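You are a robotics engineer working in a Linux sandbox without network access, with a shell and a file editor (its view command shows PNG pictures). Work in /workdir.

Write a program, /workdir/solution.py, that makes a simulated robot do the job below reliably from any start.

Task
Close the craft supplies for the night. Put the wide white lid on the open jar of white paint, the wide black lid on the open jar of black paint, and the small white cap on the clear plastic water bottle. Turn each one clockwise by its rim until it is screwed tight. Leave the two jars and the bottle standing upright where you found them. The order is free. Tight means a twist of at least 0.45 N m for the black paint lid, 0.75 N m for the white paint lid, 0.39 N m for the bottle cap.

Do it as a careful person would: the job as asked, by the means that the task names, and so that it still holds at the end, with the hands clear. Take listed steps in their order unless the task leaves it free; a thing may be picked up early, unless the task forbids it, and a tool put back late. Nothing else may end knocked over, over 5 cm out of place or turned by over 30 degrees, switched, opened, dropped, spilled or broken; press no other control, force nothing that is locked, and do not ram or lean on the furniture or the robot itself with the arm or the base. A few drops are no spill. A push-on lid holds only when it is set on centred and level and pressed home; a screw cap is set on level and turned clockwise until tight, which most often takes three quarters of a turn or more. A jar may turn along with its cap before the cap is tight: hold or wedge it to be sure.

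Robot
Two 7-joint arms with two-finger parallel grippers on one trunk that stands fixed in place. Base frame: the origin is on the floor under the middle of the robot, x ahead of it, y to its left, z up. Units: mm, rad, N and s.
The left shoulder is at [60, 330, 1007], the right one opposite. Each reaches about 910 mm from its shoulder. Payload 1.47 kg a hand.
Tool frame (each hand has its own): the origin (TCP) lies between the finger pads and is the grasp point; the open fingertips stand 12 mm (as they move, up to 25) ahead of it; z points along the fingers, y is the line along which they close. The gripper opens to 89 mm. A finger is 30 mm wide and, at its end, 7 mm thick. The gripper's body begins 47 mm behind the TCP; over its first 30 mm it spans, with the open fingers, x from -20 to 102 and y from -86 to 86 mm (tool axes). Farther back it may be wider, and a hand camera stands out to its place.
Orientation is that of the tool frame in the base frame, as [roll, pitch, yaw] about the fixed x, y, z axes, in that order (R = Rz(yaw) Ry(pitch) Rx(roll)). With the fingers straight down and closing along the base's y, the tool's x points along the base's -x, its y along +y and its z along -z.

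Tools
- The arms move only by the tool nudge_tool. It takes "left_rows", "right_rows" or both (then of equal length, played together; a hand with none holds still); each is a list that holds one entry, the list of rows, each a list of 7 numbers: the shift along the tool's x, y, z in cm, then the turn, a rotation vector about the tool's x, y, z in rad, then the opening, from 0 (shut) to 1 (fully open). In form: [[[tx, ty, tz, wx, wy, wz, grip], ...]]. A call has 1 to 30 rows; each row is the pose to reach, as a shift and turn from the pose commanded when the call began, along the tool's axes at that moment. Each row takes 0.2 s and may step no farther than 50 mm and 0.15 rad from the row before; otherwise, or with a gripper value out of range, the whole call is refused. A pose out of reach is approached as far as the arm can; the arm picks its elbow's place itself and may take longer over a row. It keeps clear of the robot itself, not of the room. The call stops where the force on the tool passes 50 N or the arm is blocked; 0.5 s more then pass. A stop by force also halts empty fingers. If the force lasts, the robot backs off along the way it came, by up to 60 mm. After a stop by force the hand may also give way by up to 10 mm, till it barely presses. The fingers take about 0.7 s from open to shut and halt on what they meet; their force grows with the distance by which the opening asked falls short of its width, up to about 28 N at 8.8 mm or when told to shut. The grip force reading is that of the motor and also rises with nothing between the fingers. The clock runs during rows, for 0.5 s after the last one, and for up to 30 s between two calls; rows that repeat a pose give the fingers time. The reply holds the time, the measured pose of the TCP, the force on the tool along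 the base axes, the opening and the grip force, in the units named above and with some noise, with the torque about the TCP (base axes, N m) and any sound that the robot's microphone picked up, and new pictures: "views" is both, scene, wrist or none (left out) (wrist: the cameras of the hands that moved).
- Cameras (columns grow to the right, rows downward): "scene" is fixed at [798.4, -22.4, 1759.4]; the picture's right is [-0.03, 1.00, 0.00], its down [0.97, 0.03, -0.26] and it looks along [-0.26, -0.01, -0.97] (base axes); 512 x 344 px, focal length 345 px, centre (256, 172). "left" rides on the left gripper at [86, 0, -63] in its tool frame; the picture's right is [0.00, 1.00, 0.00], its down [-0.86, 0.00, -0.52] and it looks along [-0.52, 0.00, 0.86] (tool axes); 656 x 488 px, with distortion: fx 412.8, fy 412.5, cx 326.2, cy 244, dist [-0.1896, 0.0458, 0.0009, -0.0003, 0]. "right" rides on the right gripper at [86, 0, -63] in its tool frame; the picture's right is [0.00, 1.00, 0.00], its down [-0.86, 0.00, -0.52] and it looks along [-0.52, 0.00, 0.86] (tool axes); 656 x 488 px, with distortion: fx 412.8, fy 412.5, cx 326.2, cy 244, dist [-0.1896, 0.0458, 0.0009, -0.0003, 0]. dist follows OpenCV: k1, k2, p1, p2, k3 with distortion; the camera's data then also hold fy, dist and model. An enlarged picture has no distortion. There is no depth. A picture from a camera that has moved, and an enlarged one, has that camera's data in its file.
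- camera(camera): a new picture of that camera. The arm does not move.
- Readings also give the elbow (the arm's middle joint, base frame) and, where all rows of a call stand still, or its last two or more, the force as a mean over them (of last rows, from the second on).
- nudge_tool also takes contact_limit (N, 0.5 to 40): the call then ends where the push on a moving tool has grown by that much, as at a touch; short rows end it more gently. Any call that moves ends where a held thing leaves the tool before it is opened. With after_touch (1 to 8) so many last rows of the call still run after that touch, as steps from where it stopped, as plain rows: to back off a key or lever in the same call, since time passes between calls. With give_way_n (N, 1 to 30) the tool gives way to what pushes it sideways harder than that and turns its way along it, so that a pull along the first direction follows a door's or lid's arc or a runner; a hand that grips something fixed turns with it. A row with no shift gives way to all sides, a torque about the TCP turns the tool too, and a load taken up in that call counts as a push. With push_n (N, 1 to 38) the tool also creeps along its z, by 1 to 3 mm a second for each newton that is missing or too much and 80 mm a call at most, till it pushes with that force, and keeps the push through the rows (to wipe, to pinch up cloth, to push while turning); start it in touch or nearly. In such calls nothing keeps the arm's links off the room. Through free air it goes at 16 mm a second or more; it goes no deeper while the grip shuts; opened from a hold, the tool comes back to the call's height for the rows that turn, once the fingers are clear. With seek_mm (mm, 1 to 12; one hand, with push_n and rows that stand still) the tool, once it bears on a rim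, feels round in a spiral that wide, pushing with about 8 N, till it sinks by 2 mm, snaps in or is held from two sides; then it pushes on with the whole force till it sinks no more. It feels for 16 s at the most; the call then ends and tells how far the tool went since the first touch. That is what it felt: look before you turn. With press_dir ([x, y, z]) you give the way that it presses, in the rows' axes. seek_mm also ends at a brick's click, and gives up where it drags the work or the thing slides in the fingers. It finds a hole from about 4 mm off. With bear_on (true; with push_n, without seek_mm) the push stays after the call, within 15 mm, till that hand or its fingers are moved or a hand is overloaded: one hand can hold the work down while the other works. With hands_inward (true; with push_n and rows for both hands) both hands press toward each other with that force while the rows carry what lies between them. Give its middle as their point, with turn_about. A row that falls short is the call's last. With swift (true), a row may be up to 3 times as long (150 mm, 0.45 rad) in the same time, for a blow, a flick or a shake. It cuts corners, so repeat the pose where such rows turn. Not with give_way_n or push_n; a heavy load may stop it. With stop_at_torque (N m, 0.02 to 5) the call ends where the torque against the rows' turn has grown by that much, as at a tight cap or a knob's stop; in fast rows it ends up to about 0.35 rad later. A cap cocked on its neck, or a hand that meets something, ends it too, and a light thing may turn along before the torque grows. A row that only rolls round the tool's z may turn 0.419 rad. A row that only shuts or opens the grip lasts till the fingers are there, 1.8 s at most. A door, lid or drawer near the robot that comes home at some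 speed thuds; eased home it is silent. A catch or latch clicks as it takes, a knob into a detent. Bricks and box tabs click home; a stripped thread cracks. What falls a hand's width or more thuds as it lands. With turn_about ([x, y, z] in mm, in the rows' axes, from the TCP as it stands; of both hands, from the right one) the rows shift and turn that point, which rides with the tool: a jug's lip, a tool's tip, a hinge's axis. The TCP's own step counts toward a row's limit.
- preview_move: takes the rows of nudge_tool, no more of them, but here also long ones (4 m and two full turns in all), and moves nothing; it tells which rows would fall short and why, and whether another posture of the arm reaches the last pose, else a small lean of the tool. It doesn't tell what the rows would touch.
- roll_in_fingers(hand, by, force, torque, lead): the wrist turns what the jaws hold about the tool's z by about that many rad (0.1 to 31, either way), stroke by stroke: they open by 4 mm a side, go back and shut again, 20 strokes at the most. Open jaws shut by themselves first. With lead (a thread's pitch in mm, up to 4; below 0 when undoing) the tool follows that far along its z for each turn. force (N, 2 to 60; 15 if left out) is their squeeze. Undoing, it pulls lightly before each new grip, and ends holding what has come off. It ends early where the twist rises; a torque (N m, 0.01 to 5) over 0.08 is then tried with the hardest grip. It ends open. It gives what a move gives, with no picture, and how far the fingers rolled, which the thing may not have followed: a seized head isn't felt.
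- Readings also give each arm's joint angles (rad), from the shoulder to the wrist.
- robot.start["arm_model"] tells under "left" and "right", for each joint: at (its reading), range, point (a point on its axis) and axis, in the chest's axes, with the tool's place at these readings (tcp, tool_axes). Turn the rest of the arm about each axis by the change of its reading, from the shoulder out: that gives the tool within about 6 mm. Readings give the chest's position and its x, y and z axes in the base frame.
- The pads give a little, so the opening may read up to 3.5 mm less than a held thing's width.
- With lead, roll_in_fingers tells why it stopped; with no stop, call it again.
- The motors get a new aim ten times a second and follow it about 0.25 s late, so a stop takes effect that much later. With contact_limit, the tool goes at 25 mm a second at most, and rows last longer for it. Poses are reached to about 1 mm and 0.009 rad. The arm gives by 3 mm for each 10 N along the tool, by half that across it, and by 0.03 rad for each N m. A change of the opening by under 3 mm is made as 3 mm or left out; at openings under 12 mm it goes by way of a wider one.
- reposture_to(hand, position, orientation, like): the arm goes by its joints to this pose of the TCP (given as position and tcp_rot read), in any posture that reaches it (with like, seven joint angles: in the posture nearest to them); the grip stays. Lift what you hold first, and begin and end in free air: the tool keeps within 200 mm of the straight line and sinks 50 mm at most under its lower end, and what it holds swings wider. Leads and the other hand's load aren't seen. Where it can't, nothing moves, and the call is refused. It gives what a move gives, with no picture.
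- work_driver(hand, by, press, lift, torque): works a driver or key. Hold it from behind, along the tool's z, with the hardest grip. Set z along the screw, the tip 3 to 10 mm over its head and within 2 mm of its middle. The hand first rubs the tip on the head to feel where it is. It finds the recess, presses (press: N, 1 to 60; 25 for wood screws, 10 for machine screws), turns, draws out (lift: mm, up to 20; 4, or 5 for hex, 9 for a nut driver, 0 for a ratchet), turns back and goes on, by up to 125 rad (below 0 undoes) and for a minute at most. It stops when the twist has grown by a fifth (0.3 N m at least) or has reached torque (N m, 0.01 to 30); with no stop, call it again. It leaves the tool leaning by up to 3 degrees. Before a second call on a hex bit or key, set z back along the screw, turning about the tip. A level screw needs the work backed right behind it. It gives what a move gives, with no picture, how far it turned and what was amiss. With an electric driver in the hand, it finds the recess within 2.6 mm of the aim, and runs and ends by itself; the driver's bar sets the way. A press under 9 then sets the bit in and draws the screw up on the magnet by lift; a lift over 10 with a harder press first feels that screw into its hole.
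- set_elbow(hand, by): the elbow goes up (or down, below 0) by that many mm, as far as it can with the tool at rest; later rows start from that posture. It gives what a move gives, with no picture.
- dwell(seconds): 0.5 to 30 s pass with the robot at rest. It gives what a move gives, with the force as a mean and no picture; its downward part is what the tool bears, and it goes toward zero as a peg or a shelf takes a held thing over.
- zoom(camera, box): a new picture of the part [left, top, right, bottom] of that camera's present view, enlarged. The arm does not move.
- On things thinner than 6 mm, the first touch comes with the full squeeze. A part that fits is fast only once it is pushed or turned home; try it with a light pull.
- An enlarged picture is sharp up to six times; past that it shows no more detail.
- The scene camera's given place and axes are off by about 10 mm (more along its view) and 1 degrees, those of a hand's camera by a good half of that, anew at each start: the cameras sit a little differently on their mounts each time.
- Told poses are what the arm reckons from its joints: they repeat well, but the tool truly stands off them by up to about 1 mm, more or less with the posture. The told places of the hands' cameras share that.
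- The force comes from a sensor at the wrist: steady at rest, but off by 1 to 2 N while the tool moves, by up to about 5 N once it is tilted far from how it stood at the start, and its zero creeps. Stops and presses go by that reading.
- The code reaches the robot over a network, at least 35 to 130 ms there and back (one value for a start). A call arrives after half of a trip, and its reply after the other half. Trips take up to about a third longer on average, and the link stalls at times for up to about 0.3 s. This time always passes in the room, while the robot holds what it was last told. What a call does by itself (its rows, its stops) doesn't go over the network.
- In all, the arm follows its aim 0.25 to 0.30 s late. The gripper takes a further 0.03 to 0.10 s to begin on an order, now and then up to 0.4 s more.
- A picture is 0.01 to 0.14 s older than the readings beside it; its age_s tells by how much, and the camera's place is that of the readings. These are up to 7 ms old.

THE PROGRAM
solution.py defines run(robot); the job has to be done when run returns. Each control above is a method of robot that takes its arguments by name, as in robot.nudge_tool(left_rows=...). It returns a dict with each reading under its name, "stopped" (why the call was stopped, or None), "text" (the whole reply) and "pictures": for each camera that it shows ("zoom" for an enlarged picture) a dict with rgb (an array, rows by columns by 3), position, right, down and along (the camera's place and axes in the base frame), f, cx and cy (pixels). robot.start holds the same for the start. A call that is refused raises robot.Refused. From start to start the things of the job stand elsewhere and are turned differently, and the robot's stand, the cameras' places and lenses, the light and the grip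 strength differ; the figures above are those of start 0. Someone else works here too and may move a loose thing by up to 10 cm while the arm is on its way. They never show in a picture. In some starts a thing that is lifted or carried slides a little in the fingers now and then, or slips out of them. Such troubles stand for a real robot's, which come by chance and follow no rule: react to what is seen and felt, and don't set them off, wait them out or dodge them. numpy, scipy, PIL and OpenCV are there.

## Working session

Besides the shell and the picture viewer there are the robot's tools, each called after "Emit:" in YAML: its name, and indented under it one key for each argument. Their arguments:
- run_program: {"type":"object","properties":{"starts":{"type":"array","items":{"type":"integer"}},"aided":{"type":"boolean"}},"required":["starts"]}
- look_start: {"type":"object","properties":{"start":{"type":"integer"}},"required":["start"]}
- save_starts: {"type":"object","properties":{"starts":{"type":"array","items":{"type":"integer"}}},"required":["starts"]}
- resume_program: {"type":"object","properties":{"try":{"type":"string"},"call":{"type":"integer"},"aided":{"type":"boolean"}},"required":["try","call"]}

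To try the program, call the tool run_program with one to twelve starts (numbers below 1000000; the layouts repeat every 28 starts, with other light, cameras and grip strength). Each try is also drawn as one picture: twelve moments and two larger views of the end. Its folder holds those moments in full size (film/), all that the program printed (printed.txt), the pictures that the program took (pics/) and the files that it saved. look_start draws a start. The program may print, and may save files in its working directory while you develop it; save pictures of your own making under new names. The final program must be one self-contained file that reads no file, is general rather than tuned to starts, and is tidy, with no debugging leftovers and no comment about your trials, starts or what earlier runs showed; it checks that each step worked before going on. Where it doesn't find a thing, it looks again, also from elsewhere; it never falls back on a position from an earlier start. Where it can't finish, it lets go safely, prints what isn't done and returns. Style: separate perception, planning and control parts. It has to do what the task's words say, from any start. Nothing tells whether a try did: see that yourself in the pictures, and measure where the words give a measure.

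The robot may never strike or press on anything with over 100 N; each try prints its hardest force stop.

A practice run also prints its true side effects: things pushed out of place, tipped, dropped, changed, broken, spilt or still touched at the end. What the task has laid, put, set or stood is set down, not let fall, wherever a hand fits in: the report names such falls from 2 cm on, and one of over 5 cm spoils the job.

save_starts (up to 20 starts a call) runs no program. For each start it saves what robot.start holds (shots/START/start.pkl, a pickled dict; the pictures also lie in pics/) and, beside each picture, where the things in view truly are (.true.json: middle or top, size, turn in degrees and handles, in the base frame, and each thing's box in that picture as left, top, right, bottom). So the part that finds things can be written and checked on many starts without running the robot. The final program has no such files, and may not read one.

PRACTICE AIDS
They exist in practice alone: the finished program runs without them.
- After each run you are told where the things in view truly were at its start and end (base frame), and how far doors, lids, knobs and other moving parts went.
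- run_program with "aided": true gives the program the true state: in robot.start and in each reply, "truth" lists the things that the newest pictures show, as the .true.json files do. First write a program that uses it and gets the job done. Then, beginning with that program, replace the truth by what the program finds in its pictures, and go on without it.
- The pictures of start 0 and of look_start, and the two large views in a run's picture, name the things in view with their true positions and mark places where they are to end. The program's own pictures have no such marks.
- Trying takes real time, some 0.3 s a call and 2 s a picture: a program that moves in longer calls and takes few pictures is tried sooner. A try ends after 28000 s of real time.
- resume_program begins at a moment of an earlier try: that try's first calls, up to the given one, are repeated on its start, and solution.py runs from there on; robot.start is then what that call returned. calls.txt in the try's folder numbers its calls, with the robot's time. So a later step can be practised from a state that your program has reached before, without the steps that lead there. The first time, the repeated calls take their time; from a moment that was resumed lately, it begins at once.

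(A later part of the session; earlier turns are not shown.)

```bash
cd /workdir && cat src/30_plan.py
```

```text
# =============================================================================
# Planning
# =============================================================================

class Arm:
    """An arm's kinematics.  It follows a path as the robot does: by least joint motion."""

    def __init__(self, start, hand):
        model = start["arm_model"][hand]
        chest, turn = np.array(start["chest position"]), np.array(start["chest axes"]).T
        self.zero = np.array(model["at"])
        self.limits = np.array(model["range"])
        self.axes = unit(np.array(model["axis"]) @ turn.T)
        self.points = np.array(model["point"]) @ turn.T + chest
        self.tcp = turn @ model["tcp"] + chest
        self.tool = turn @ np.array(model["tool_axes"]).T
        self.cross = np.cross(np.eye(3), self.axes[:, None, :])
        self.shoulder = self.points[0]
        self.side = np.sign(self.shoulder[1])
        self.home = np.r_[self.shoulder + [270.0, 70.0 * self.side, 70.0], 0.0, rad(70)]
        self.home_joints = self.solve(np.array([0, -0.6, 0, 2.3, 0, 1.1, 0.0]), self.home, 60)[0]

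    def frames(self, joints):
        """The TCP, the tool's axes, and each joint's axis and a point on it."""
        angle = (joints - self.zero)[:, None, None]
        turns = np.eye(3) + np.sin(angle) * self.cross + (1 - np.cos(angle)) * self.cross @ self.cross
        shifts = self.points - (turns @ self.points[:, :, None])[:, :, 0]
        turn, shift = np.eye(3), np.zeros(3)
        axes, points = np.empty((7, 3)), np.empty((7, 3))
        for i in range(7):
            axes[i], points[i] = turn @ self.axes[i], turn @ self.points[i] + shift
            turn, shift = turn @ turns[i], shift + turn @ shifts[i]
        return turn @ self.tcp + shift, turn @ self.tool, axes, points

    def solve(self, joints, pose, rounds=5):
        """The joints nearest to the given ones that reach the pose, with their frames."""
        goal = axes_of(*pose[3:])
        for _ in range(rounds):
            tcp, tool, axes, points = self.frames(joints)
            turn = goal @ tool.T
            error = np.r_[(pose[:3] - tcp) / 300, (turn - turn.T)[[2, 0, 1], [1, 2, 0]] / 2]
            if np.abs(error).max() < 3e-3:
                return joints, axes, points
            arms = (tcp - points) / 300
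            moves = axes[:, [1, 2, 0]] * arms[:, [2, 0, 1]] - axes[:, [2, 0, 1]] * arms[:, [1, 2, 0]]
            jacobian = np.hstack([moves, axes])
            step = jacobian @ np.linalg.solve(jacobian.T @ jacobian + 3e-4 * np.eye(6), error)
            joints = joints + step * min(1.0, 0.3 / np.abs(step).max())
        return None

    def follow(self, joints, poses):
        """The last joints and the spheres that the links sweep, or None if the arm can't."""
        swept = []
        for pose in poses:
            found = self.solve(joints, pose)
            if found is None or np.abs(found[0] - joints).max() > 0.45:
                return None
            joints = found[0]
            near_end = min((joints - self.limits[:, 0]).min(), (self.limits[:, 1] - joints).min())
            if near_end < 0.12 or joints[3] < 0.62:
                return None
            swept.append(link_spheres(*found[1:]))
        return joints, np.vstack(swept)

    def spheres(self, joints, opening):
        """The whole arm with its hand."""
        tcp, tool, axes, points = self.frames(joints)
        hand = hand_spheres(opening)
        return np.vstack([link_spheres(axes, points), np.c_[hand[:, :3] @ tool.T + tcp, hand[:, 3]]])

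    def radial(self, point):
        """The heading that points from the shoulder to the point."""
        return bearing(np.asarray(point)[:2] - self.shoulder[:2])


def link_spheres(axes, points):
    """Rows of [x, y, z, radius] that cover the links from the elbow to the flange."""
    elbow, wrist, flange = points[3], points[5], points[6]
    fore = wrist - elbow
    centres = [elbow, elbow + 0.25 * fore, elbow + 0.5 * fore, elbow + 0.75 * fore,
               wrist + 35 * axes[5], wrist - 35 * axes[5], (wrist + flange) / 2]
    return np.c_[centres, [70, 65, 75, 80, 52, 52, 58]]


def hand_spheres(opening):
    """Rows of [x, y, z, radius] in the tool frame that cover the gripper and its camera."""
    half, tip, knuckle = opening / 2, fingertip(opening), 48 + 0.34 * opening
    rows = []
    for side in (-1, 1):
        rows += [(x, side * (half + 3.5), tip - 3.5, 3.5) for x in (-11.5, -4, 4, 11.5)]
        rows += [(x, side * (half + 6.5), tip - back, 7) for x in (-8, 8) for back in (17, 30, 43)]
        rows += [(0, side * knuckle, -58, 11), (0, side * (half + 12 + knuckle) / 2, -42, 11)]
        rows += [(x, side * y, -59, 13) for x in (-14, 14) for y in (13, 39)]
        rows += [(0, side * 23, z, radius) for z, radius in ((-78, 32), (-105, 34), (-130, 36))]
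        rows += [(-50, side * 8, z, 9) for z in (-92, -111)]
    rows += [(0, 0, -165, 42), (0, 0, -190, 42), (94, 0, -83, 20), (72, 0, -102, 9), (52, 0, -114, 9)]
    return np.array(rows, float)


def placed(spheres, poses):
    """Spheres of the tool frame at each of the poses, as one list."""
    poses = np.atleast_2d(poses)
    centres = spheres[:, :3] @ axes_of(poses[:, 3], poses[:, 4]).transpose(0, 2, 1) + poses[:, None, :3]
    return np.c_[centres.reshape(-1, 3), np.tile(spheres[:, 3], len(poses))]


@dataclass(frozen=True)
class Grip:
    """How a hand takes an upright thing: its axis, at a height, lies at a point of the tool."""
    shape: Shape
    height: float
    tilt: float
    point: tuple
    opening: float
    standoff: float

    def pose(self, foot, heading):
        return pose_at(foot + self.height * UP, np.array(self.point), heading, self.tilt)

    def load(self):
        """Spheres in the tool frame that cover the held thing."""
        rows, bottom = [], 0.0
        for radius, top in self.shape.outline:
            rows += [((radius - 6) * np.cos(a), (radius - 6) * np.sin(a), z - self.height, 6.5)
                     for z in np.linspace(bottom + 6.5, top - 6.5, int((top - bottom) / 30) + 2)
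                     for a in np.linspace(0, 2 * np.pi, 10, endpoint=False)]
            bottom = top
        rows = np.array(rows)
        return np.c_[rows[:, :3] @ axes_of(0.0, self.tilt) + self.point, rows[:, 3]]

    def closed_hand(self):
        return hand_spheres(2 * self.shape.radius)


def lid_grip(shape, lean):
    """The pads' ends on the rim; the hand leans to its camera's side."""
    across = np.sign(lean) * min(7.0, abs(lean) * 25)
    dip = (15 - abs(across)) * np.sin(abs(lean))
    ahead = fingertip(2 * shape.radius) - (shape.height / 2 - 1.0 - dip) / np.cos(lean)
    return Grip(shape, shape.height / 2, np.pi / 2 + lean, (across, 0.0, ahead), 2 * shape.radius + 20, 65.0)


def body_grip(shape, height, tilt, ahead=10.0):
    return Grip(shape, height, rad(tilt), (0.0, 0.0, ahead), FULL_OPENING, 90.0)


HOLDS = {JAR: [body_grip(JAR, 30, 23, 12)],
         BOTTLE: [body_grip(BOTTLE, 95, 10), body_grip(BOTTLE, 75, 20)]}
CARRIES = {JAR: [body_grip(JAR, 36, tilt) for tilt in (90, 70, 50)] + [body_grip(JAR, 32, 30)],
           BOTTLE: [body_grip(BOTTLE, 95, 10), body_grip(BOTTLE, 100, 30), body_grip(BOTTLE, 95, 20)]}
LEANS = {LID: [rad(20), rad(28)], CAP: [rad(20), rad(10)]}
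HOVER = 28.0
CARRY_LIFT = 24.0


@dataclass
class Room:
    """What a moving hand has to keep clear of."""
    table: float
    feet: dict
    clutter: "Clutter"
    robot: np.ndarray = field(default_factory=lambda: np.zeros((0, 4)))

    def without(self, *names):
        return replace(self, feet={n: f for n, f in self.feet.items() if n not in names})

    def moved(self, name, foot):
        return replace(self, feet={**self.feet, name: foot})

    def beside(self, spheres):
        return replace(self, robot=spheres)

    def is_clear(self, spheres, margin, floor=-0.5):
        centres, radii = spheres[:, :3], spheres[:, 3]
        heights = centres[:, 2] - self.table
        if (heights - radii).min() < floor:
            return False
        for name, foot in self.feet.items():
            distances = np.hypot(*(centres[:, :2] - foot[:2]).T)
            for radius, top in SHAPES[name].outline:
                top += foot[2] - self.table + 3
                gaps = np.hypot(np.maximum(distances - radius, 0), np.maximum(heights - top, 0))
                if (gaps - radii).min() < margin:
                    return False
        if (self.clutter.gaps(centres[:, :2], heights) - radii).min() < margin:
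            return False
        if len(self.robot):
            low, high = self.robot[:, :3].min(0) - 170, self.robot[:, :3].max(0) + 170
            near = spheres[((centres > low) & (centres < high)).all(1)]
            gaps = cdist(near[:, :3], self.robot[:, :3]) - near[:, 3:] - self.robot[:, 3]
            fingers = (near[:, 3:] < 8) & (self.robot[:, 3] < 8)
            if (gaps < np.where(fingers, 0.0, max(margin, 12.0))).any():
                return False
        return True


@dataclass
class Route:
    """Waypoints that an arm can follow, and the joints with which it arrives."""
    waypoints: list
    joints: np.ndarray


def check_route(arm, joints, waypoints, body, room, margin, floor=-0.5):
    """The route, if the arm can follow it with the given spheres at its tool, else None."""
    poses = densify(waypoints, 20.0)
    if not room.is_clear(placed(body, poses), margin, floor):
        return None
    followed = arm.follow(joints, densify(waypoints))
    if followed is None or not room.is_clear(followed[1], 12.0, 5.0):
        return None
    return Route(list(waypoints), followed[0])


def find_route(arm, joints, start, goal, body, room, level=False):
    """A way between two poses: straight, over a higher level or round by the side."""
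    def at_height(pose, z):
        return np.r_[pose[:2], max(z, pose[2]), pose[3:]]

    def detours():
        yield []
        top, middle = max(start[2], goal[2]), (start + goal) / 2
        if not level:
            for rise in (0, 50, 110, 180):
                yield [at_height(start, top + rise), at_height(goal, top + rise)]
                yield [at_height(goal, goal[2] + rise + 40)]
            for back, rise in product((70, 140), (30, 110)):
                yield [shifted(backed(goal, back), rise * UP)]
                yield [shifted(backed(start, back), rise * UP)]
        for distance, angle in product((70, 140, 210), np.arange(8) * np.pi / 4):
            aside = distance * np.array([np.cos(angle), np.sin(angle), 0])
            yield [shifted(middle, aside)]
            yield [shifted(start, aside), shifted(goal, aside)]
            yield [shifted(start, aside)]
            yield [shifted(goal, aside)]

    ends = placed(body, [start, goal])
    margins = [m for m in (22.0, 12.0, 5.0) if room.is_clear(ends, m)]
    for margin in margins[:2]:
        for vias in detours():
            route = check_route(arm, joints, [start, *vias, goal], body, room, margin)
            if route:
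                return route
    return None


def plan_approach(arm, joints, start, grip, name, heading, room):
    """The route to the standoff before a thing and the joints at the grasp, or None."""
    grasp = grip.pose(room.feet[name], heading)
    standoff, hand = backed(grasp, grip.standoff), hand_spheres(grip.opening)
    if not (within_reach(arm, grasp) and within_reach(arm, standoff)
            and room.without(name).is_clear(placed(hand, densify([standoff, grasp], 15.0)), 6.0)):
        return None
    route = find_route(arm, joints, start, standoff, hand, room)
    closing = route and check_route(arm, route.joints, [standoff, grasp], hand, room.without(name), 6.0)
    return closing and (route, closing.joints)


def within_reach(arm, pose):
    """A quick test on the wrist's distance from the shoulder."""
    along = axes_of(*pose[3:])[:, 2]
    behind = pose[:3] - 247 * along - arm.shoulder
    lengthwise = behind @ along
    sideways = np.linalg.norm(behind - lengthwise * along)
    return 170 < np.hypot(lengthwise, sideways - 76) < 643


def headings_about(middle, spread, step=15):
    """Headings round the given one, the nearest first."""
    return [middle + rad(d) for d in sorted(range(-spread, spread + 1, step), key=abs)]


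@dataclass
class Closing:
    """How a container gets its lid: who holds it and how, and how the other hand works."""
    holder: str
    hold: Grip
    hold_heading: float
    grip: Grip
    stroke: tuple
    pick_heading: float


@dataclass
class Carry:
    hand: str
    grip: Grip
    headings: tuple


class Planner:
    def __init__(self, start):
        self.arms = {hand: Arm(start, hand) for hand in HANDS}

    def with_other_home(self, room, hand):
        arm = self.arms[other(hand)]
        return room.beside(arm.spheres(arm.home_joints, FULL_OPENING))

    def nearer_first(self, point):
        return sorted(HANDS, key=lambda hand: np.linalg.norm(point[:2] - self.arms[hand].shoulder[:2]))

    def from_home(self, hand, grip, name, heading, room):
        arm = self.arms[hand]
        return plan_approach(arm, arm.home_joints, arm.home, grip, name, heading, room)

    def plan_closing(self, job, room):
        """A way to close the container where it stands, or None."""
        foot, shape = room.feet[job.container], SHAPES[job.container]
        for turner in self.nearer_first(room.feet[job.lid]):
            holder = other(turner)
            arm = self.arms[holder]
            leans = [lean for lean in LEANS[SHAPES[job.lid]]
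                     if self.strokes_in_reach(turner, job, lean, foot)]
            if not leans:
                continue
            for hold, heading in product(HOLDS[shape], headings_about(-arm.side * rad(70), 60)):
                held = self.from_home(holder, hold, job.container, heading, self.with_other_home(room, holder))
                if not held:
                    continue
                beside = room.beside(arm.spheres(held[1], 2 * shape.radius))
                for lean in leans:
                    found = self.plan_turning(turner, job, lid_grip(SHAPES[job.lid], lean), heading, beside)
                    if found:
                        return Closing(holder, hold, heading, *found)
        return None

    def strokes_in_reach(self, hand, job, lean, foot):
        arm, grip = self.arms[hand], lid_grip(SHAPES[job.lid], lean)
        above = foot + (SHAPES[job.container].height + HOVER) * UP
        return any(within_reach(arm, grip.pose(above, arm.side * rad(a))) for a in (40, 70, 100))

    def plan_turning(self, hand, job, grip, opposite, room):
        """The lid's grip, the stroke's first and last heading, and the heading for the pick."""
        arm, foot = self.arms[hand], room.feet[job.container]
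        rim = foot + SHAPES[job.container].height * UP
        seat = rim - (SHAPES[job.lid].height - 2.5) * UP
        hand_open, free = hand_spheres(grip.opening), room.without(job.container, job.lid)
        for sweep, middle in product((rad(80), rad(55), rad(35)), headings_about(opposite, 30)):
            first, last = middle + sweep / 2, middle - sweep / 2
            stroke = [grip.pose(seat, heading) for heading in np.linspace(first, last, 9)]
            hover = grip.pose(rim + HOVER * UP, first)
            away = [backed(pose, 45.0) for pose in stroke]
            if not (all(within_reach(arm, pose) for pose in [hover, *stroke, *away])
                    and free.is_clear(placed(hand_open, [hover, *stroke, *away]), 10.0)):
                continue
            entry = find_route(arm, arm.home_joints, arm.home, hover, hand_open, room.without(job.lid))
            if not (entry and check_route(arm, entry.joints, [hover, *stroke], hand_open, free, 10.0)):
                continue
            for heading in self.pick_headings(hand, room.feet[job.lid], first):
                picked = self.from_home(hand, grip, job.lid, heading, room)
                start = grip.pose(room.feet[job.lid], heading)
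                route = picked and plan_lid_carry(arm, picked[1], start, hover, grip, room.without(job.lid))
                if route and check_route(arm, route.joints, [hover, *stroke], hand_open, free, 10.0):
                    return grip, (first, last), heading
        return None

    def pick_headings(self, hand, foot, then):
        middle = self.arms[hand].radial(foot)
        return sorted(headings_about(middle, 150), key=lambda heading: abs(heading - then))

    def plan_carry(self, name, spot, room):
        """A way to take a container to a spot, which also serves to bring it back, or None."""
        foot = room.feet[name]
        for grip, hand in product(CARRIES[SHAPES[name]], self.nearer_first((foot + spot) / 2)):
            arm, clear = self.arms[hand], self.with_other_home(room, hand)
            for heading in headings_about(arm.radial(foot), 90):
                picked = self.from_home(hand, grip, name, heading, clear)
                if not picked:
                    continue
                for end in (heading + rad(turn) for turn in (0, 25, -25, 50, -50)):
                    if (self.from_home(hand, grip, name, end, clear.moved(name, spot))
                            and plan_level_carry(arm, picked[1], grip.pose(foot, heading),
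                                                 grip.pose(spot, end), grip, clear.without(name))):
                        return Carry(hand, grip, (heading, end))
        return None

    def free_spots(self, name, room):
        """Bare places between the arms, those with most room and shortest way first."""
        spots = []
        for x, y in product(np.arange(420.0, 621, 40), np.arange(-160.0, 161, 40)):
            spot = np.array([x, y, room.table])
            gap = min([np.linalg.norm((foot - spot)[:2]) - SHAPES[n].radius
                       for n, foot in room.feet.items() if n != name]
                      + [room.clutter.bare_radius(spot)])
            way = np.linalg.norm(spot - room.feet[name])
            if gap > 55 and way > 30:
                spots.append((0.3 * way + 0.2 * abs(y) - min(gap, 130), tuple(spot)))
        return [np.array(spot) for _, spot in sorted(spots)]

    def plan_work_spot(self, job, room):
        """A spot where the container can be closed, and how it gets there, or None."""
        for spot in self.free_spots(job.container, room):
            if self.plan_closing(job, room.moved(job.container, spot)):
                carry = self.plan_carry(job.container, spot, room)
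                if carry:
                    return spot, carry
        return None


def plan_lid_carry(arm, joints, start, goal, grip, room):
    """From the table straight up, then on to the goal with the lid in the fingers."""
    body = np.vstack([grip.closed_hand(), grip.load()])
    raised = shifted(start, 40.0 * UP)
    lift = check_route(arm, joints, [start, raised], body, room, 4.0)
    route = lift and find_route(arm, lift.joints, raised, goal, body, room)
    return route and Route([start, *route.waypoints], route.joints)


def plan_level_carry(arm, joints, start, goal, grip, room):
    """Low over the table, round whatever stands in the way."""
    body = np.vstack([grip.closed_hand(), grip.load()])
    raised, above = shifted(start, CARRY_LIFT * UP), shifted(goal, CARRY_LIFT * UP)
    lift = check_route(arm, joints, [start, raised], body, room, 4.0)
    route = lift and find_route(arm, lift.joints, raised, above, body, room, level=True)
    down = route and check_route(arm, route.joints, [above, goal], body, room, 4.0)
    return down and Route([start, *route.waypoints, goal], down.joints)
```

```bash
cd /workdir && cat src/40_ctrl.py dev/e5.py dev/util.py dev/load.py
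```

```text
# =============================================================================
# Control
# =============================================================================

class Hands:
    """Moves the hands along poses and keeps the newest readings."""

    def __init__(self, robot):
        self.robot = robot
        self.readings = dict(robot.start)
        self.opening = {hand: FULL_OPENING for hand in HANDS}
        self.heading = {hand: 0.0 for hand in HANDS}

    def note(self, reply):
        self.readings.update(reply)
        return reply

    def frame(self, hand):
        return (np.array(self.readings[f"{hand}_position"], float),
                Rotation.from_euler("xyz", self.readings[f"{hand}_tcp_rot"]).as_matrix())

    def pose(self, hand):
        position, tool = self.frame(hand)
        heading = np.arctan2(tool[0, 1], -tool[1, 1])
        heading = self.heading[hand] + wrap(heading - self.heading[hand])
        return np.r_[position, heading, np.arctan2(-tool[2, 2], tool[2, 0])]

    def joints(self, hand):
        return np.array(self.readings[f"{hand}_joint angles"], float)

    def width(self, hand):
        return float(self.readings[f"{hand}_width"])

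    def force(self, hand):
        return np.array(self.readings[f"{hand}_ft_force"], float)

    def torque(self, hand):
        return np.array(self.readings[f"{hand}_wrist_torque"], float)

    def play(self, hand, poses, **options):
        """One call of rows; tells whether it was stopped."""
        position, tool = self.frame(hand)
        poses = np.atleast_2d(poses)
        turns = Rotation.from_matrix(tool.T @ axes_of(poses[:, 3], poses[:, 4])).as_rotvec()
        rows = np.c_[(poses[:, :3] - position) @ tool / 10, turns,
                     np.full(len(poses), self.opening[hand] / FULL_OPENING)]
        reply = self.note(self.robot.nudge_tool(**{f"{hand}_rows": [rows.tolist()]}, **options))
        self.heading[hand] = poses[-1, 3]
        return bool(reply["stopped"])

    def move(self, hand, waypoints, step=30.0, turn=0.12):
        """Through the waypoints, with a short halt at each so that no corner is cut."""
        corners = [self.pose(hand), *waypoints]
        poses = np.vstack([np.vstack([densify(leg, step, turn), leg[1]])
                           for leg in zip(corners[:-1], corners[1:])])
        for part in np.array_split(poses, int(np.ceil(len(poses) / 24))):
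            if self.play(hand, part):
                raise Trouble(f"the {hand} hand was stopped: {self.readings['stopped']}")
            if np.linalg.norm((self.pose(hand) - part[-1])[:3]) > 8:
                raise Trouble(f"the {hand} hand fell short of its aim")

    def feel(self, hand, goal, limit, step=4.0):
        """Slowly toward the goal; tells whether the hand met something."""
        poses = densify([self.pose(hand), goal], step)
        return any(self.play(hand, part, contact_limit=limit)
                   for part in np.array_split(poses, int(np.ceil(len(poses) / 30))))

    def rest(self, hand, rows=3, **options):
        rows = [[0.0] * 6 + [self.opening[hand] / FULL_OPENING]] * rows
        return self.note(self.robot.nudge_tool(**{f"{hand}_rows": [rows]}, **options))

    def set_opening(self, hand, opening):
        self.opening[hand] = opening
        self.rest(hand)

    def reposture(self, hand, pose, joints):
        orientation = Rotation.from_matrix(axes_of(*pose[3:])).as_euler("xyz")
        self.note(self.robot.reposture_to(hand=hand, position=pose[:3].tolist(),
                                          orientation=orientation.tolist(), like=joints.tolist()))
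        self.heading[hand] = pose[3]


def run(robot):
    H=Hands(robot); P=Planner(robot.start); feet=true_feet(robot.start); room=Room(760.,feet,Clutter(feet['black lid']))
    for h in HANDS:
        H.reposture(h,P.arms[h].home,P.arms[h].home_joints); show(H,'home',h); print(H.joints(h),P.arms[h].home_joints)
    for job in JOBS:
        c=P.plan_closing(job,room)
        if not c: print('skip',job); continue
        h=c.holder; t=other(h); foot=feet[job.container]; shape=SHAPES[job.container]; lid=SHAPES[job.lid]
        print('=====',job,h,np.degrees(c.hold_heading),np.degrees(c.stroke),np.degrees(c.grip.tilt))
        route,q=P.from_home(h,c.hold,job.container,c.hold_heading,P.with_other_home(room,h))
        H.move(h,route.waypoints[1:]); keep(H,job.container+'_pre',robot.camera(camera=h))
        print('met',H.feel(h,c.hold.pose(foot,c.hold_heading),4,8)); H.set_opening(h,0); show(H,'held',h); print(H.joints(h),q)
        keep(H,job.container+'_held',tell(robot,[job.container],h))
        beside=room.beside(P.arms[h].spheres(H.joints(h),62))
        g=c.grip; route,q=P.from_home(t,g,job.lid,c.pick_heading,beside); H.opening[t]=g.opening
        H.move(t,route.waypoints[1:]); keep(H,job.lid+'_pre',robot.camera(camera=t))
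        start=g.pose(feet[job.lid],c.pick_heading)
        print('met',H.feel(t,start,3,8)); H.set_opening(t,0); show(H,'lid',t)
        rim=foot+shape.height*UP; hover=g.pose(rim+HOVER*UP,c.stroke[0])
        route=plan_lid_carry(P.arms[t],H.joints(t),start,hover,g,beside.without(job.lid))
        H.move(t,route.waypoints[1:]); show(H,'hover',t); keep(H,job.lid+'_hover',tell(robot,[job.lid,job.container],t))
        H.move(t,[g.pose(rim+6*UP,c.stroke[0])]); z0=g.pose(rim,c.stroke[0])[2]
        print('met',H.feel(t,g.pose(rim-14*UP,c.stroke[0]),3,2)); show(H,'touch',t); print('depth',z0-H.pose(t)[2])
        H.play(t,[shifted(H.pose(t),-2*UP)]*3); show(H,'push',t); print('depth',z0-H.pose(t)[2])
        tell(robot,[job.lid,job.container],t)
        total=0; done=0
        for s in range(24):
            sweep=c.stroke[0]-c.stroke[1]; p0=H.pose(t); n=int(sweep/0.08)+1
            stop=H.play(t,[shifted(swung(p0,foot,-sweep*k/n),-0.3*k/n*UP) for k in range(1,n+1)],stop_at_torque=job.twist*0.6)
            total+=p0[3]-H.pose(t)[3]
            show(H,' turn %.0f tw %.2f %.2f depth %.1f'%(np.degrees(total),twist(H,t,foot),twist(H,h,foot),z0-H.pose(t)[2]),t)
            if stop:
                tell(robot,[job.lid,job.container],t)
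                for k in range(12):
                    p0=H.pose(t); H.play(t,[swung(p0,foot,-0.025)]*3); total+=p0[3]-H.pose(t)[3]
                    show(H,'   inc %.1f tw %.2f %.2f'%(np.degrees(total),twist(H,t,foot),twist(H,h,foot)),t)
                    if k%4==3: tell(robot,[job.lid,job.container],t)
                break
            if s%4==0: tell(robot,[job.lid,job.container],t)
            H.set_opening(t,2*lid.radius+12); p0=H.pose(t)
            H.play(t,[swung(p0,foot,(c.stroke[0]-p0[3])*k/n) for k in range(1,n+1)]); H.set_opening(t,0)
        H.set_opening(t,g.opening); H.move(t,[backed(H.pose(t),50)]); keep(H,job.lid+'_done',tell(robot,[job.lid,job.container],t))
        room=room.without(job.lid); beside=beside.without(job.lid)
        a=P.arms[t]; H.move(t,find_route(a,H.joints(t),H.pose(t),a.home,hand_spheres(g.opening),beside).waypoints[1:]); H.opening[t]=FULL_OPENING
        H.set_opening(h,FULL_OPENING); H.move(h,[backed(H.pose(h),90)],15)
        a=P.arms[h]; H.move(h,find_route(a,H.joints(h),H.pose(h),a.home,hand_spheres(88),P.with_other_home(room,h)).waypoints[1:])
        for h in HANDS: print(H.joints(h)); H.reposture(h,P.arms[h].home,P.arms[h].home_joints)
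import pickle
np.set_printoptions(precision=2,suppress=True,linewidth=220)
NAMES={'white paint jar':'white jar','black paint jar':'black jar','water bottle':'bottle','white paint lid':'white lid','black paint lid':'black lid','bottle cap':'cap'}
def things(rep): return rep['truth']['things'] if isinstance(rep['truth'],dict) else rep['truth']
def true_feet(rep):
    th={NAMES[t['name']]:np.array([*t['centre'][:2],t['foot_top_z'][0]]) for t in things(rep) if t['name'] in NAMES}
    if 'black lid' not in th: th['black lid']=th['white lid']-[0,340,0]
    th.setdefault('white lid',th['black lid']+[0,340,0]); th.setdefault('cap',th['black lid']+[140,40,0])
    return th
def tell(robot,names,cam='scene'):
    rep=robot.camera(camera=cam)
    for t in things(rep):
        if NAMES.get(t['name']) in names: print('      TRUE',t['name'],t['centre'],t['yaw'],t['tilt'],t['foot_top_z'])
    return rep
def show(H,tag,h):
    l=H.readings; p=H.pose(h)
    print(tag,h,'t',l['time_s'],p[:3],np.degrees(p[3:]),'F',l[h+'_ft_force'],'T',l[h+'_wrist_torque'],'w',l[h+'_width'],'gf',l[h+'_grip_force'],'stop',(l['stopped'] or '')[:70], [v for k,v in l.items() if 'sound' in k])
def keep(H,name,rep):
    pickle.dump({**rep,'state':{k:v for k,v in H.readings.items() if k!='pictures'}},open(name+'.pkl','wb'))
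def twist(H,h,c):
    return H.torque(h)[2]+np.cross((H.frame(h)[0]-c)/1000,H.force(h))[2]
import pickle,glob,sys,os,json,time
def src(*names): return '\n\n'.join(open(f).read() for n in names for f in sorted(glob.glob(f'/workdir/src/{n}*.py')))
def load(f):
    r=pickle.load(open(f,'rb')); k=list(r['pictures'])[0]; st={**r.get('state',{}),**r}
    return r['pictures'][k],k,st
def frame(st,h):
    from scipy.spatial.transform import Rotation; import numpy as np
    return np.array(st[h+'_position'],float),Rotation.from_euler('xyz',st[h+'_tcp_rot']).as_matrix()
```

```bash
cd /workdir && cat tmp/s2.py tmp/c3.py tmp/o2.py dev/e7.py tmp/v2.py tmp/p1.py dev/fake.py
```

```text
import sys; sys.path.insert(0,'dev'); from load import *
exec(src('00','10','20')); np.set_printoptions(precision=1,suppress=True,linewidth=200)
def mosaic(d): return overhead_picture([View(load(f)[0]) for f in sorted(glob.glob(d+'/zoom*.pkl'))],760.)
sys.path.insert(0,'tmp'); from o2 import cal
ims=[]; E2={}
for s in range(12):
    t=time.time(); d=f'runs/013_start{s}'; feet=pickle.load(open(d+'/feet.pk','rb')); v=View(mosaic(d)); M={h:cal(s,h) for h in HANDS}
    S=[('scene',v,n,find_thing(v,n,(),760.)) for n in SHAPES]; msg=''; raw=np.mean([f-feet[n] for _,_,n,f in S if f is not None],0)[:2]
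    for h,k in product(HANDS,(0,1)):
        w=View(load(f'{d}/over_{h}_{k}.pkl')[0],M[h]); o=View(overhead_picture([w],760.)); msg+=' '
        for n in SHAPES:
            f=find_thing(o,n,(),760.); vis=w.shows(feet[n]+LOOKS[n].rings[0].height*UP,25)
            msg+=('-' if vis else '.') if f is None else 'x' if np.linalg.norm(f-feet[n])>14 else 'o'
            if f is not None and np.linalg.norm(f-S[list(SHAPES).index(n)][3])<90: S.append((h,w,n,fit_place(w,LOOKS[n],f,2.)[0]))
    miss=[n for c,_,n,f in S if f is None]; S=[x for x in S if x[3] is not None]
    M2,z,ok=align_cameras(S,M,760.); v.correct(M2['scene']); F={n:find_thing(v,n,(),z) for n in SHAPES}; E2.update({(s,h):M2[h] for h in HANDS}); E2[s]=z
    print(s,msg,miss,len(S),len(ok),'z %.1f'%z,raw,np.array([np.linalg.norm((F[n]-feet[n])[:2]) for n in F]),np.degrees(np.r_[M2['left']-M['left'],M2['right']-M['right']][[3,4,5,9,10,11]]),'%.1fs'%(time.time()-t))
    C=Clutter(v,z,F); im=sample(v.rgb,v.project(table_grid(z,2.)))[:,:,::-1].astype(np.uint8).copy()
    for r,c in zip(C.ranges,((0,255,0),(0,255,255),(0,0,255))): im[r==0]=im[r==0]*0.5+np.array(c)*0.5
    ims.append(im)
pickle.dump(E2,open('tmp/cal3.pk','wb'))
cv2.imwrite('tmp/m.png',np.vstack([np.hstack(ims[i:i+4]) for i in (0,4,8)]))
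import sys; sys.path.insert(0,'dev'); from load import *
exec(src('00','10','20')); np.set_printoptions(precision=2,suppress=True,linewidth=200)
E=pickle.load(open('tmp/cal2.pk','rb'))
for s,h in [(11,'right'),(11,'left'),(5,'right'),(6,'right'),(1,'right'),(0,'left'),(3,'right'),(7,'right')]:
    d=f'runs/013_start{s}'; feet=pickle.load(open(d+'/feet.pk','rb')); obs=[]
    for f in glob.glob(d+f'/over_{h}_[01].pkl')+glob.glob(d+'/*_pre.pkl'):
        p,hh,st=load(f)
        if hh!=h: continue
        v=View(p,E[s,h])
        for n in SHAPES:
            L=LOOKS[n]; top=L.rings[0].height*UP
            if v.shows(feet[n]+top,40) and v.grain(feet[n]+top)>0.1:
                ff,sc=fit_place(v,L,feet[n],10)
                if sc>0.3: obs.append((v,feet[n]+top,v.project(ff+top)))
    a=[load(f'{d}/over_{h}_{k}.pkl') for k in range(3)]; p=dict(a[1][0]); p['rgb']=np.maximum(a[0][0]['rgb'],a[1][0]['rgb']); fo=[]
    for pp,st in ((p,a[1][2]),(a[2][0],a[2][2])):
        v=View(pp,E[s,h]); o,R=frame(st,h); P,T=finger_edges(st[h+'_width']); px=v.project(P@R.T+o); n=v.normals(P@R.T+o,T@R.T); off,pk=rising_edges(blurred(v.grey,.7),px,n,5); fo.append((v,o,R,st[h+'_width'],px+off[:,None]*n,n,pk>0.4*np.percentile(pk,70)))
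    for mode,sig in (('pose',[1e-6,1e-6,1e-6,1e-6,.5,.5]),('lens',[.03,8,8,.04,.5,.5])):
        S=np.r_[HAND_MOUNT_SPREAD*2,.3,sig]
        def setv(v,e): v.correct(e[:6]); v.focal=np.array([412.8,412.5])*(1+e[7]); v.centre=np.array([325.7,243.5])+e[8:10]; v.lens[0]=-.1896+e[10]; return v
        def parts(x):
            e=x*S; r1=np.ravel([setv(v,e).project(P)-q for v,P,q in obs]); r2=np.concatenate([(((setv(v,e).project(finger_edges(w+e[11+i])[0]@R.T+o)-q)*n).sum(1)+e[6])[ok] for i,(v,o,R,w,q,n,ok) in enumerate(fo)]); return r1,r2
        r=least_squares(lambda x:np.r_[parts(x)[0]/1.2,parts(x)[1]/.5,x],np.r_[E[s,h]/S[:6],np.zeros(7)],loss='soft_l1'); e=r.x*S; r1,r2=parts(r.x)
        print(s,h,mode,len(obs),'cost %.0f'%r.cost,'things %.2f fingers %.2f'%(np.median(abs(r1)),np.median(abs(r2))),e[:3]-E[s,h][:3],np.degrees(e[3:6]-E[s,h][3:]),e[6:]*[1,100,1,1,1,1,1])
import sys; sys.path.insert(0,'dev'); from load import *
exec(src('00','10','20')); np.set_printoptions(precision=1,suppress=True,linewidth=200)
def cal(s,h):
    a=[load(f'runs/013_start{s}/over_{h}_{k}.pkl') for k in range(3)]
    p=dict(a[1][0]); p['rgb']=np.maximum(a[0][0]['rgb'],a[1][0]['rgb'])
    return mount_from_fingers([(View(p),frame(a[1][2],h),a[1][2][h+'_width']),(View(a[2][0]),frame(a[2][2],h),a[2][2][h+'_width'])])
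if __name__=='__main__':
  t=time.time(); E={(s,h):cal(s,h) for s in range(12) for h in HANDS}; print(time.time()-t,[k for k,v in E.items() if v is None]); pickle.dump(E,open('tmp/cal2.pk','wb'))
  for name in SHAPES:
    out=[]; t=time.time()
    for s in range(12):
        feet=pickle.load(open(f'runs/013_start{s}/feet.pk','rb'))
        if not os.path.exists(f'runs/013_start{s}/{name}_pre.pkl'): continue
        p,h,st=load(f'runs/013_start{s}/{name}_pre.pkl'); v=View(p,E[s,h]); o,R=frame(st,h)
        f,sc=fit_place(v,LOOKS[name],feet[name]+[9,-7,0],30); f3,sc3=fit_place(v,LOOKS[name],f,3,np.eye(3))
        fw=unit(np.r_[(feet[name]-v.position)[:2],0]); B=np.array([fw,np.cross(UP,fw)])
        out.append(np.r_[B@(f-feet[name]),sc*10,R.T@(f3-feet[name]),(f3-feet[name])[2],sc3*10,h=='left'])
    out=np.array(out); print(name,'%.1fs'%(time.time()-t)); print(np.c_[out.T,out.mean(0),out.std(0)])


def run(robot):
    H=Hands(robot); P=Planner(robot.start); feet={}
    for h in HANDS: H.reposture(h,P.arms[h].home,P.arms[h].home_joints)
    r=robot.camera(camera='scene'); keep(H,'scene',r); c=r['pictures']['scene']
    pts=np.array(list(product((270,930),(-370,370),(760,))),float); d=pts-c['position']
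    uv=np.c_[d@c['right'],d@c['down']]/(d@c['along'])[:,None]*c['f']+[c['cx'],c['cy']]
    hh,ww=c['rgb'].shape[:2]; lo=np.maximum(uv.min(0),0); hi=np.minimum(uv.max(0),[ww,hh])
    k=(c['position'][2]-760)/c['f']/1.1; size=np.array([ww,hh])/k
    n=np.ceil((hi-lo-4)/(size-4)).astype(int)
    for i,(a,b) in enumerate(product(np.linspace(lo[0],hi[0]-size[0],n[0]),np.linspace(lo[1],hi[1]-size[1],n[1]))):
        keep(H,f'zoom{i}',robot.zoom(camera='scene',box=[a,b,a+size[0],b+size[1]]))
    for h in HANDS:
        a=P.arms[h]; s=a.side
        H.move(h,[np.array([560,250*s,1080,-s*rad(10),rad(25)])]); keep(H,f'over_{h}_0',robot.camera(camera=h))
        H.move(h,[np.array([520,170*s,1080,-s*rad(50),rad(30)])]); keep(H,f'over_{h}_1',robot.camera(camera=h))
        H.set_opening(h,36); keep(H,f'over_{h}_2',robot.camera(camera=h)); H.opening[h]=FULL_OPENING
        H.move(h,[a.home])
    for f in [f'zoom{j}' for j in range(i+1)]+['scene','over_left_0','over_right_0','over_left_1','over_right_1']:
        for t in things(pickle.load(open(f+'.pkl','rb'))):
            if t['name'] in NAMES: feet[NAMES[t['name']]]=np.array([*t['centre'][:2],760.])
    if 'black lid' not in feet: feet['black lid']=feet['white lid']-[0,340,0]
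    feet.setdefault('white lid',feet['black lid']+[0,340,0]); feet.setdefault('cap',feet['black lid']+[140,40,0]); pickle.dump(feet,open('feet.pk','wb'))
    room=Room(760.,feet,Clutter(feet['black lid'])); rng=np.random.default_rng(int(feet['bottle'][0]))
    for name in SHAPES:
        sh=SHAPES[name]; foot=feet[name]; h=P.nearer_first(foot)[0]; a=P.arms[h]
        grips=[lid_grip(sh,rad(20))] if sh in LEANS else HOLDS[sh][:1]+CARRIES[sh]
        if sh==JAR and rng.random()<0.3: grips=CARRIES[sh]
        mid=a.radial(foot)+(a.side*rad(80) if sh in LEANS else -a.side*rad(40))
        for g,hd in product(grips,headings_about(mid,120)):
            f=P.from_home(h,g,name,hd,P.with_other_home(room,h))
            if f: break
        else: print('none',name); continue
        H.opening[h]=g.opening; H.move(h,f[0].waypoints[1:]); keep(H,name+'_pre',robot.camera(camera=h))
        H.move(h,f[0].waypoints[-2::-1]); H.opening[h]=FULL_OPENING; H.reposture(h,a.home,a.home_joints)
import pickle,cv2,numpy as np,glob,sys
sys.path.insert(0,'.')
from mont import mont
def im(f):
    r=pickle.load(open(f,'rb')); k=list(r['pictures'])[0]; return np.ascontiguousarray(r['pictures'][k]['rgb'][:,:,::-1])
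fs=[f for p in sys.argv[3:] for f in sorted(glob.glob(p))]
mont([im(f) for f in fs],int(sys.argv[2]),sys.argv[1],labels=[f.split('start')[1][:-4] for f in fs])
import sys,time; sys.path.insert(0,'dev')
from layouts import *
exec(open('src/00_head.py').read()+open('src/30_plan.py').read()+open('dev/fake.py').read())
np.set_printoptions(precision=2,suppress=True,linewidth=200)
st=pickle.load(open('shots/0/start.pkl','rb'))
P=Planner(st)
for h in HANDS: print(P.arms[h].home,P.arms[h].home_joints)
for s in map(int,sys.argv[1:]):
    feet=layout(s); room=Room(760.,feet,Clutter(feet['black lid']))
    for job in JOBS:
        t=time.time(); c=P.plan_closing(job,room); msg=''
        if not c:
            w=P.plan_work_spot(job,room)
            if w: msg=f'carry to {w[0][:2]} {w[1].hand} tilt {np.degrees(w[1].grip.tilt):.0f} {np.degrees(w[1].headings)}'; c=P.plan_closing(job,room.moved(job.container,w[0]))
        print(s,job.container,feet[job.container][:2],msg, c and f'hold {c.holder} {np.degrees(c.hold_heading):.0f} t{np.degrees(c.hold.tilt):.0f} lean {np.degrees(c.grip.tilt)-90:.0f} stroke {np.degrees(c.stroke)} pick {np.degrees(c.pick_heading):.0f}', f'{time.time()-t:.1f}s',flush=True)
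        room=room.without(job.lid)
class Clutter:
    """ground-truth stand-in: boxes relative to the black lid"""
    def __init__(s,lid):
        o=np.array(lid[:2])-[530,-220]; s.o=o
        s.items=[(745,-245,20,30),(719,41,14,10),(745,93,17,10),(819,-168,30,12),(834,-362,70,35),(900,-195,70,48),(980,-200,60,12),(735,195,62,14),(735,265,62,14),(735,430,80,14),(866,245,60,14)]
    def gaps(s,xy,h):
        g=np.full(len(h),1e3)
        for x,y,r,t in s.items:
            d=np.hypot(*(xy-s.o-[x,y]).T); g=np.minimum(g,np.hypot(np.maximum(d-r,0),np.maximum(h-t,0)))
        return g
    def bare_radius(s,spot):
        return min(s.gaps(spot[None,:2],np.zeros(1))[0],spot[0]-(s.o[0]+400))
```

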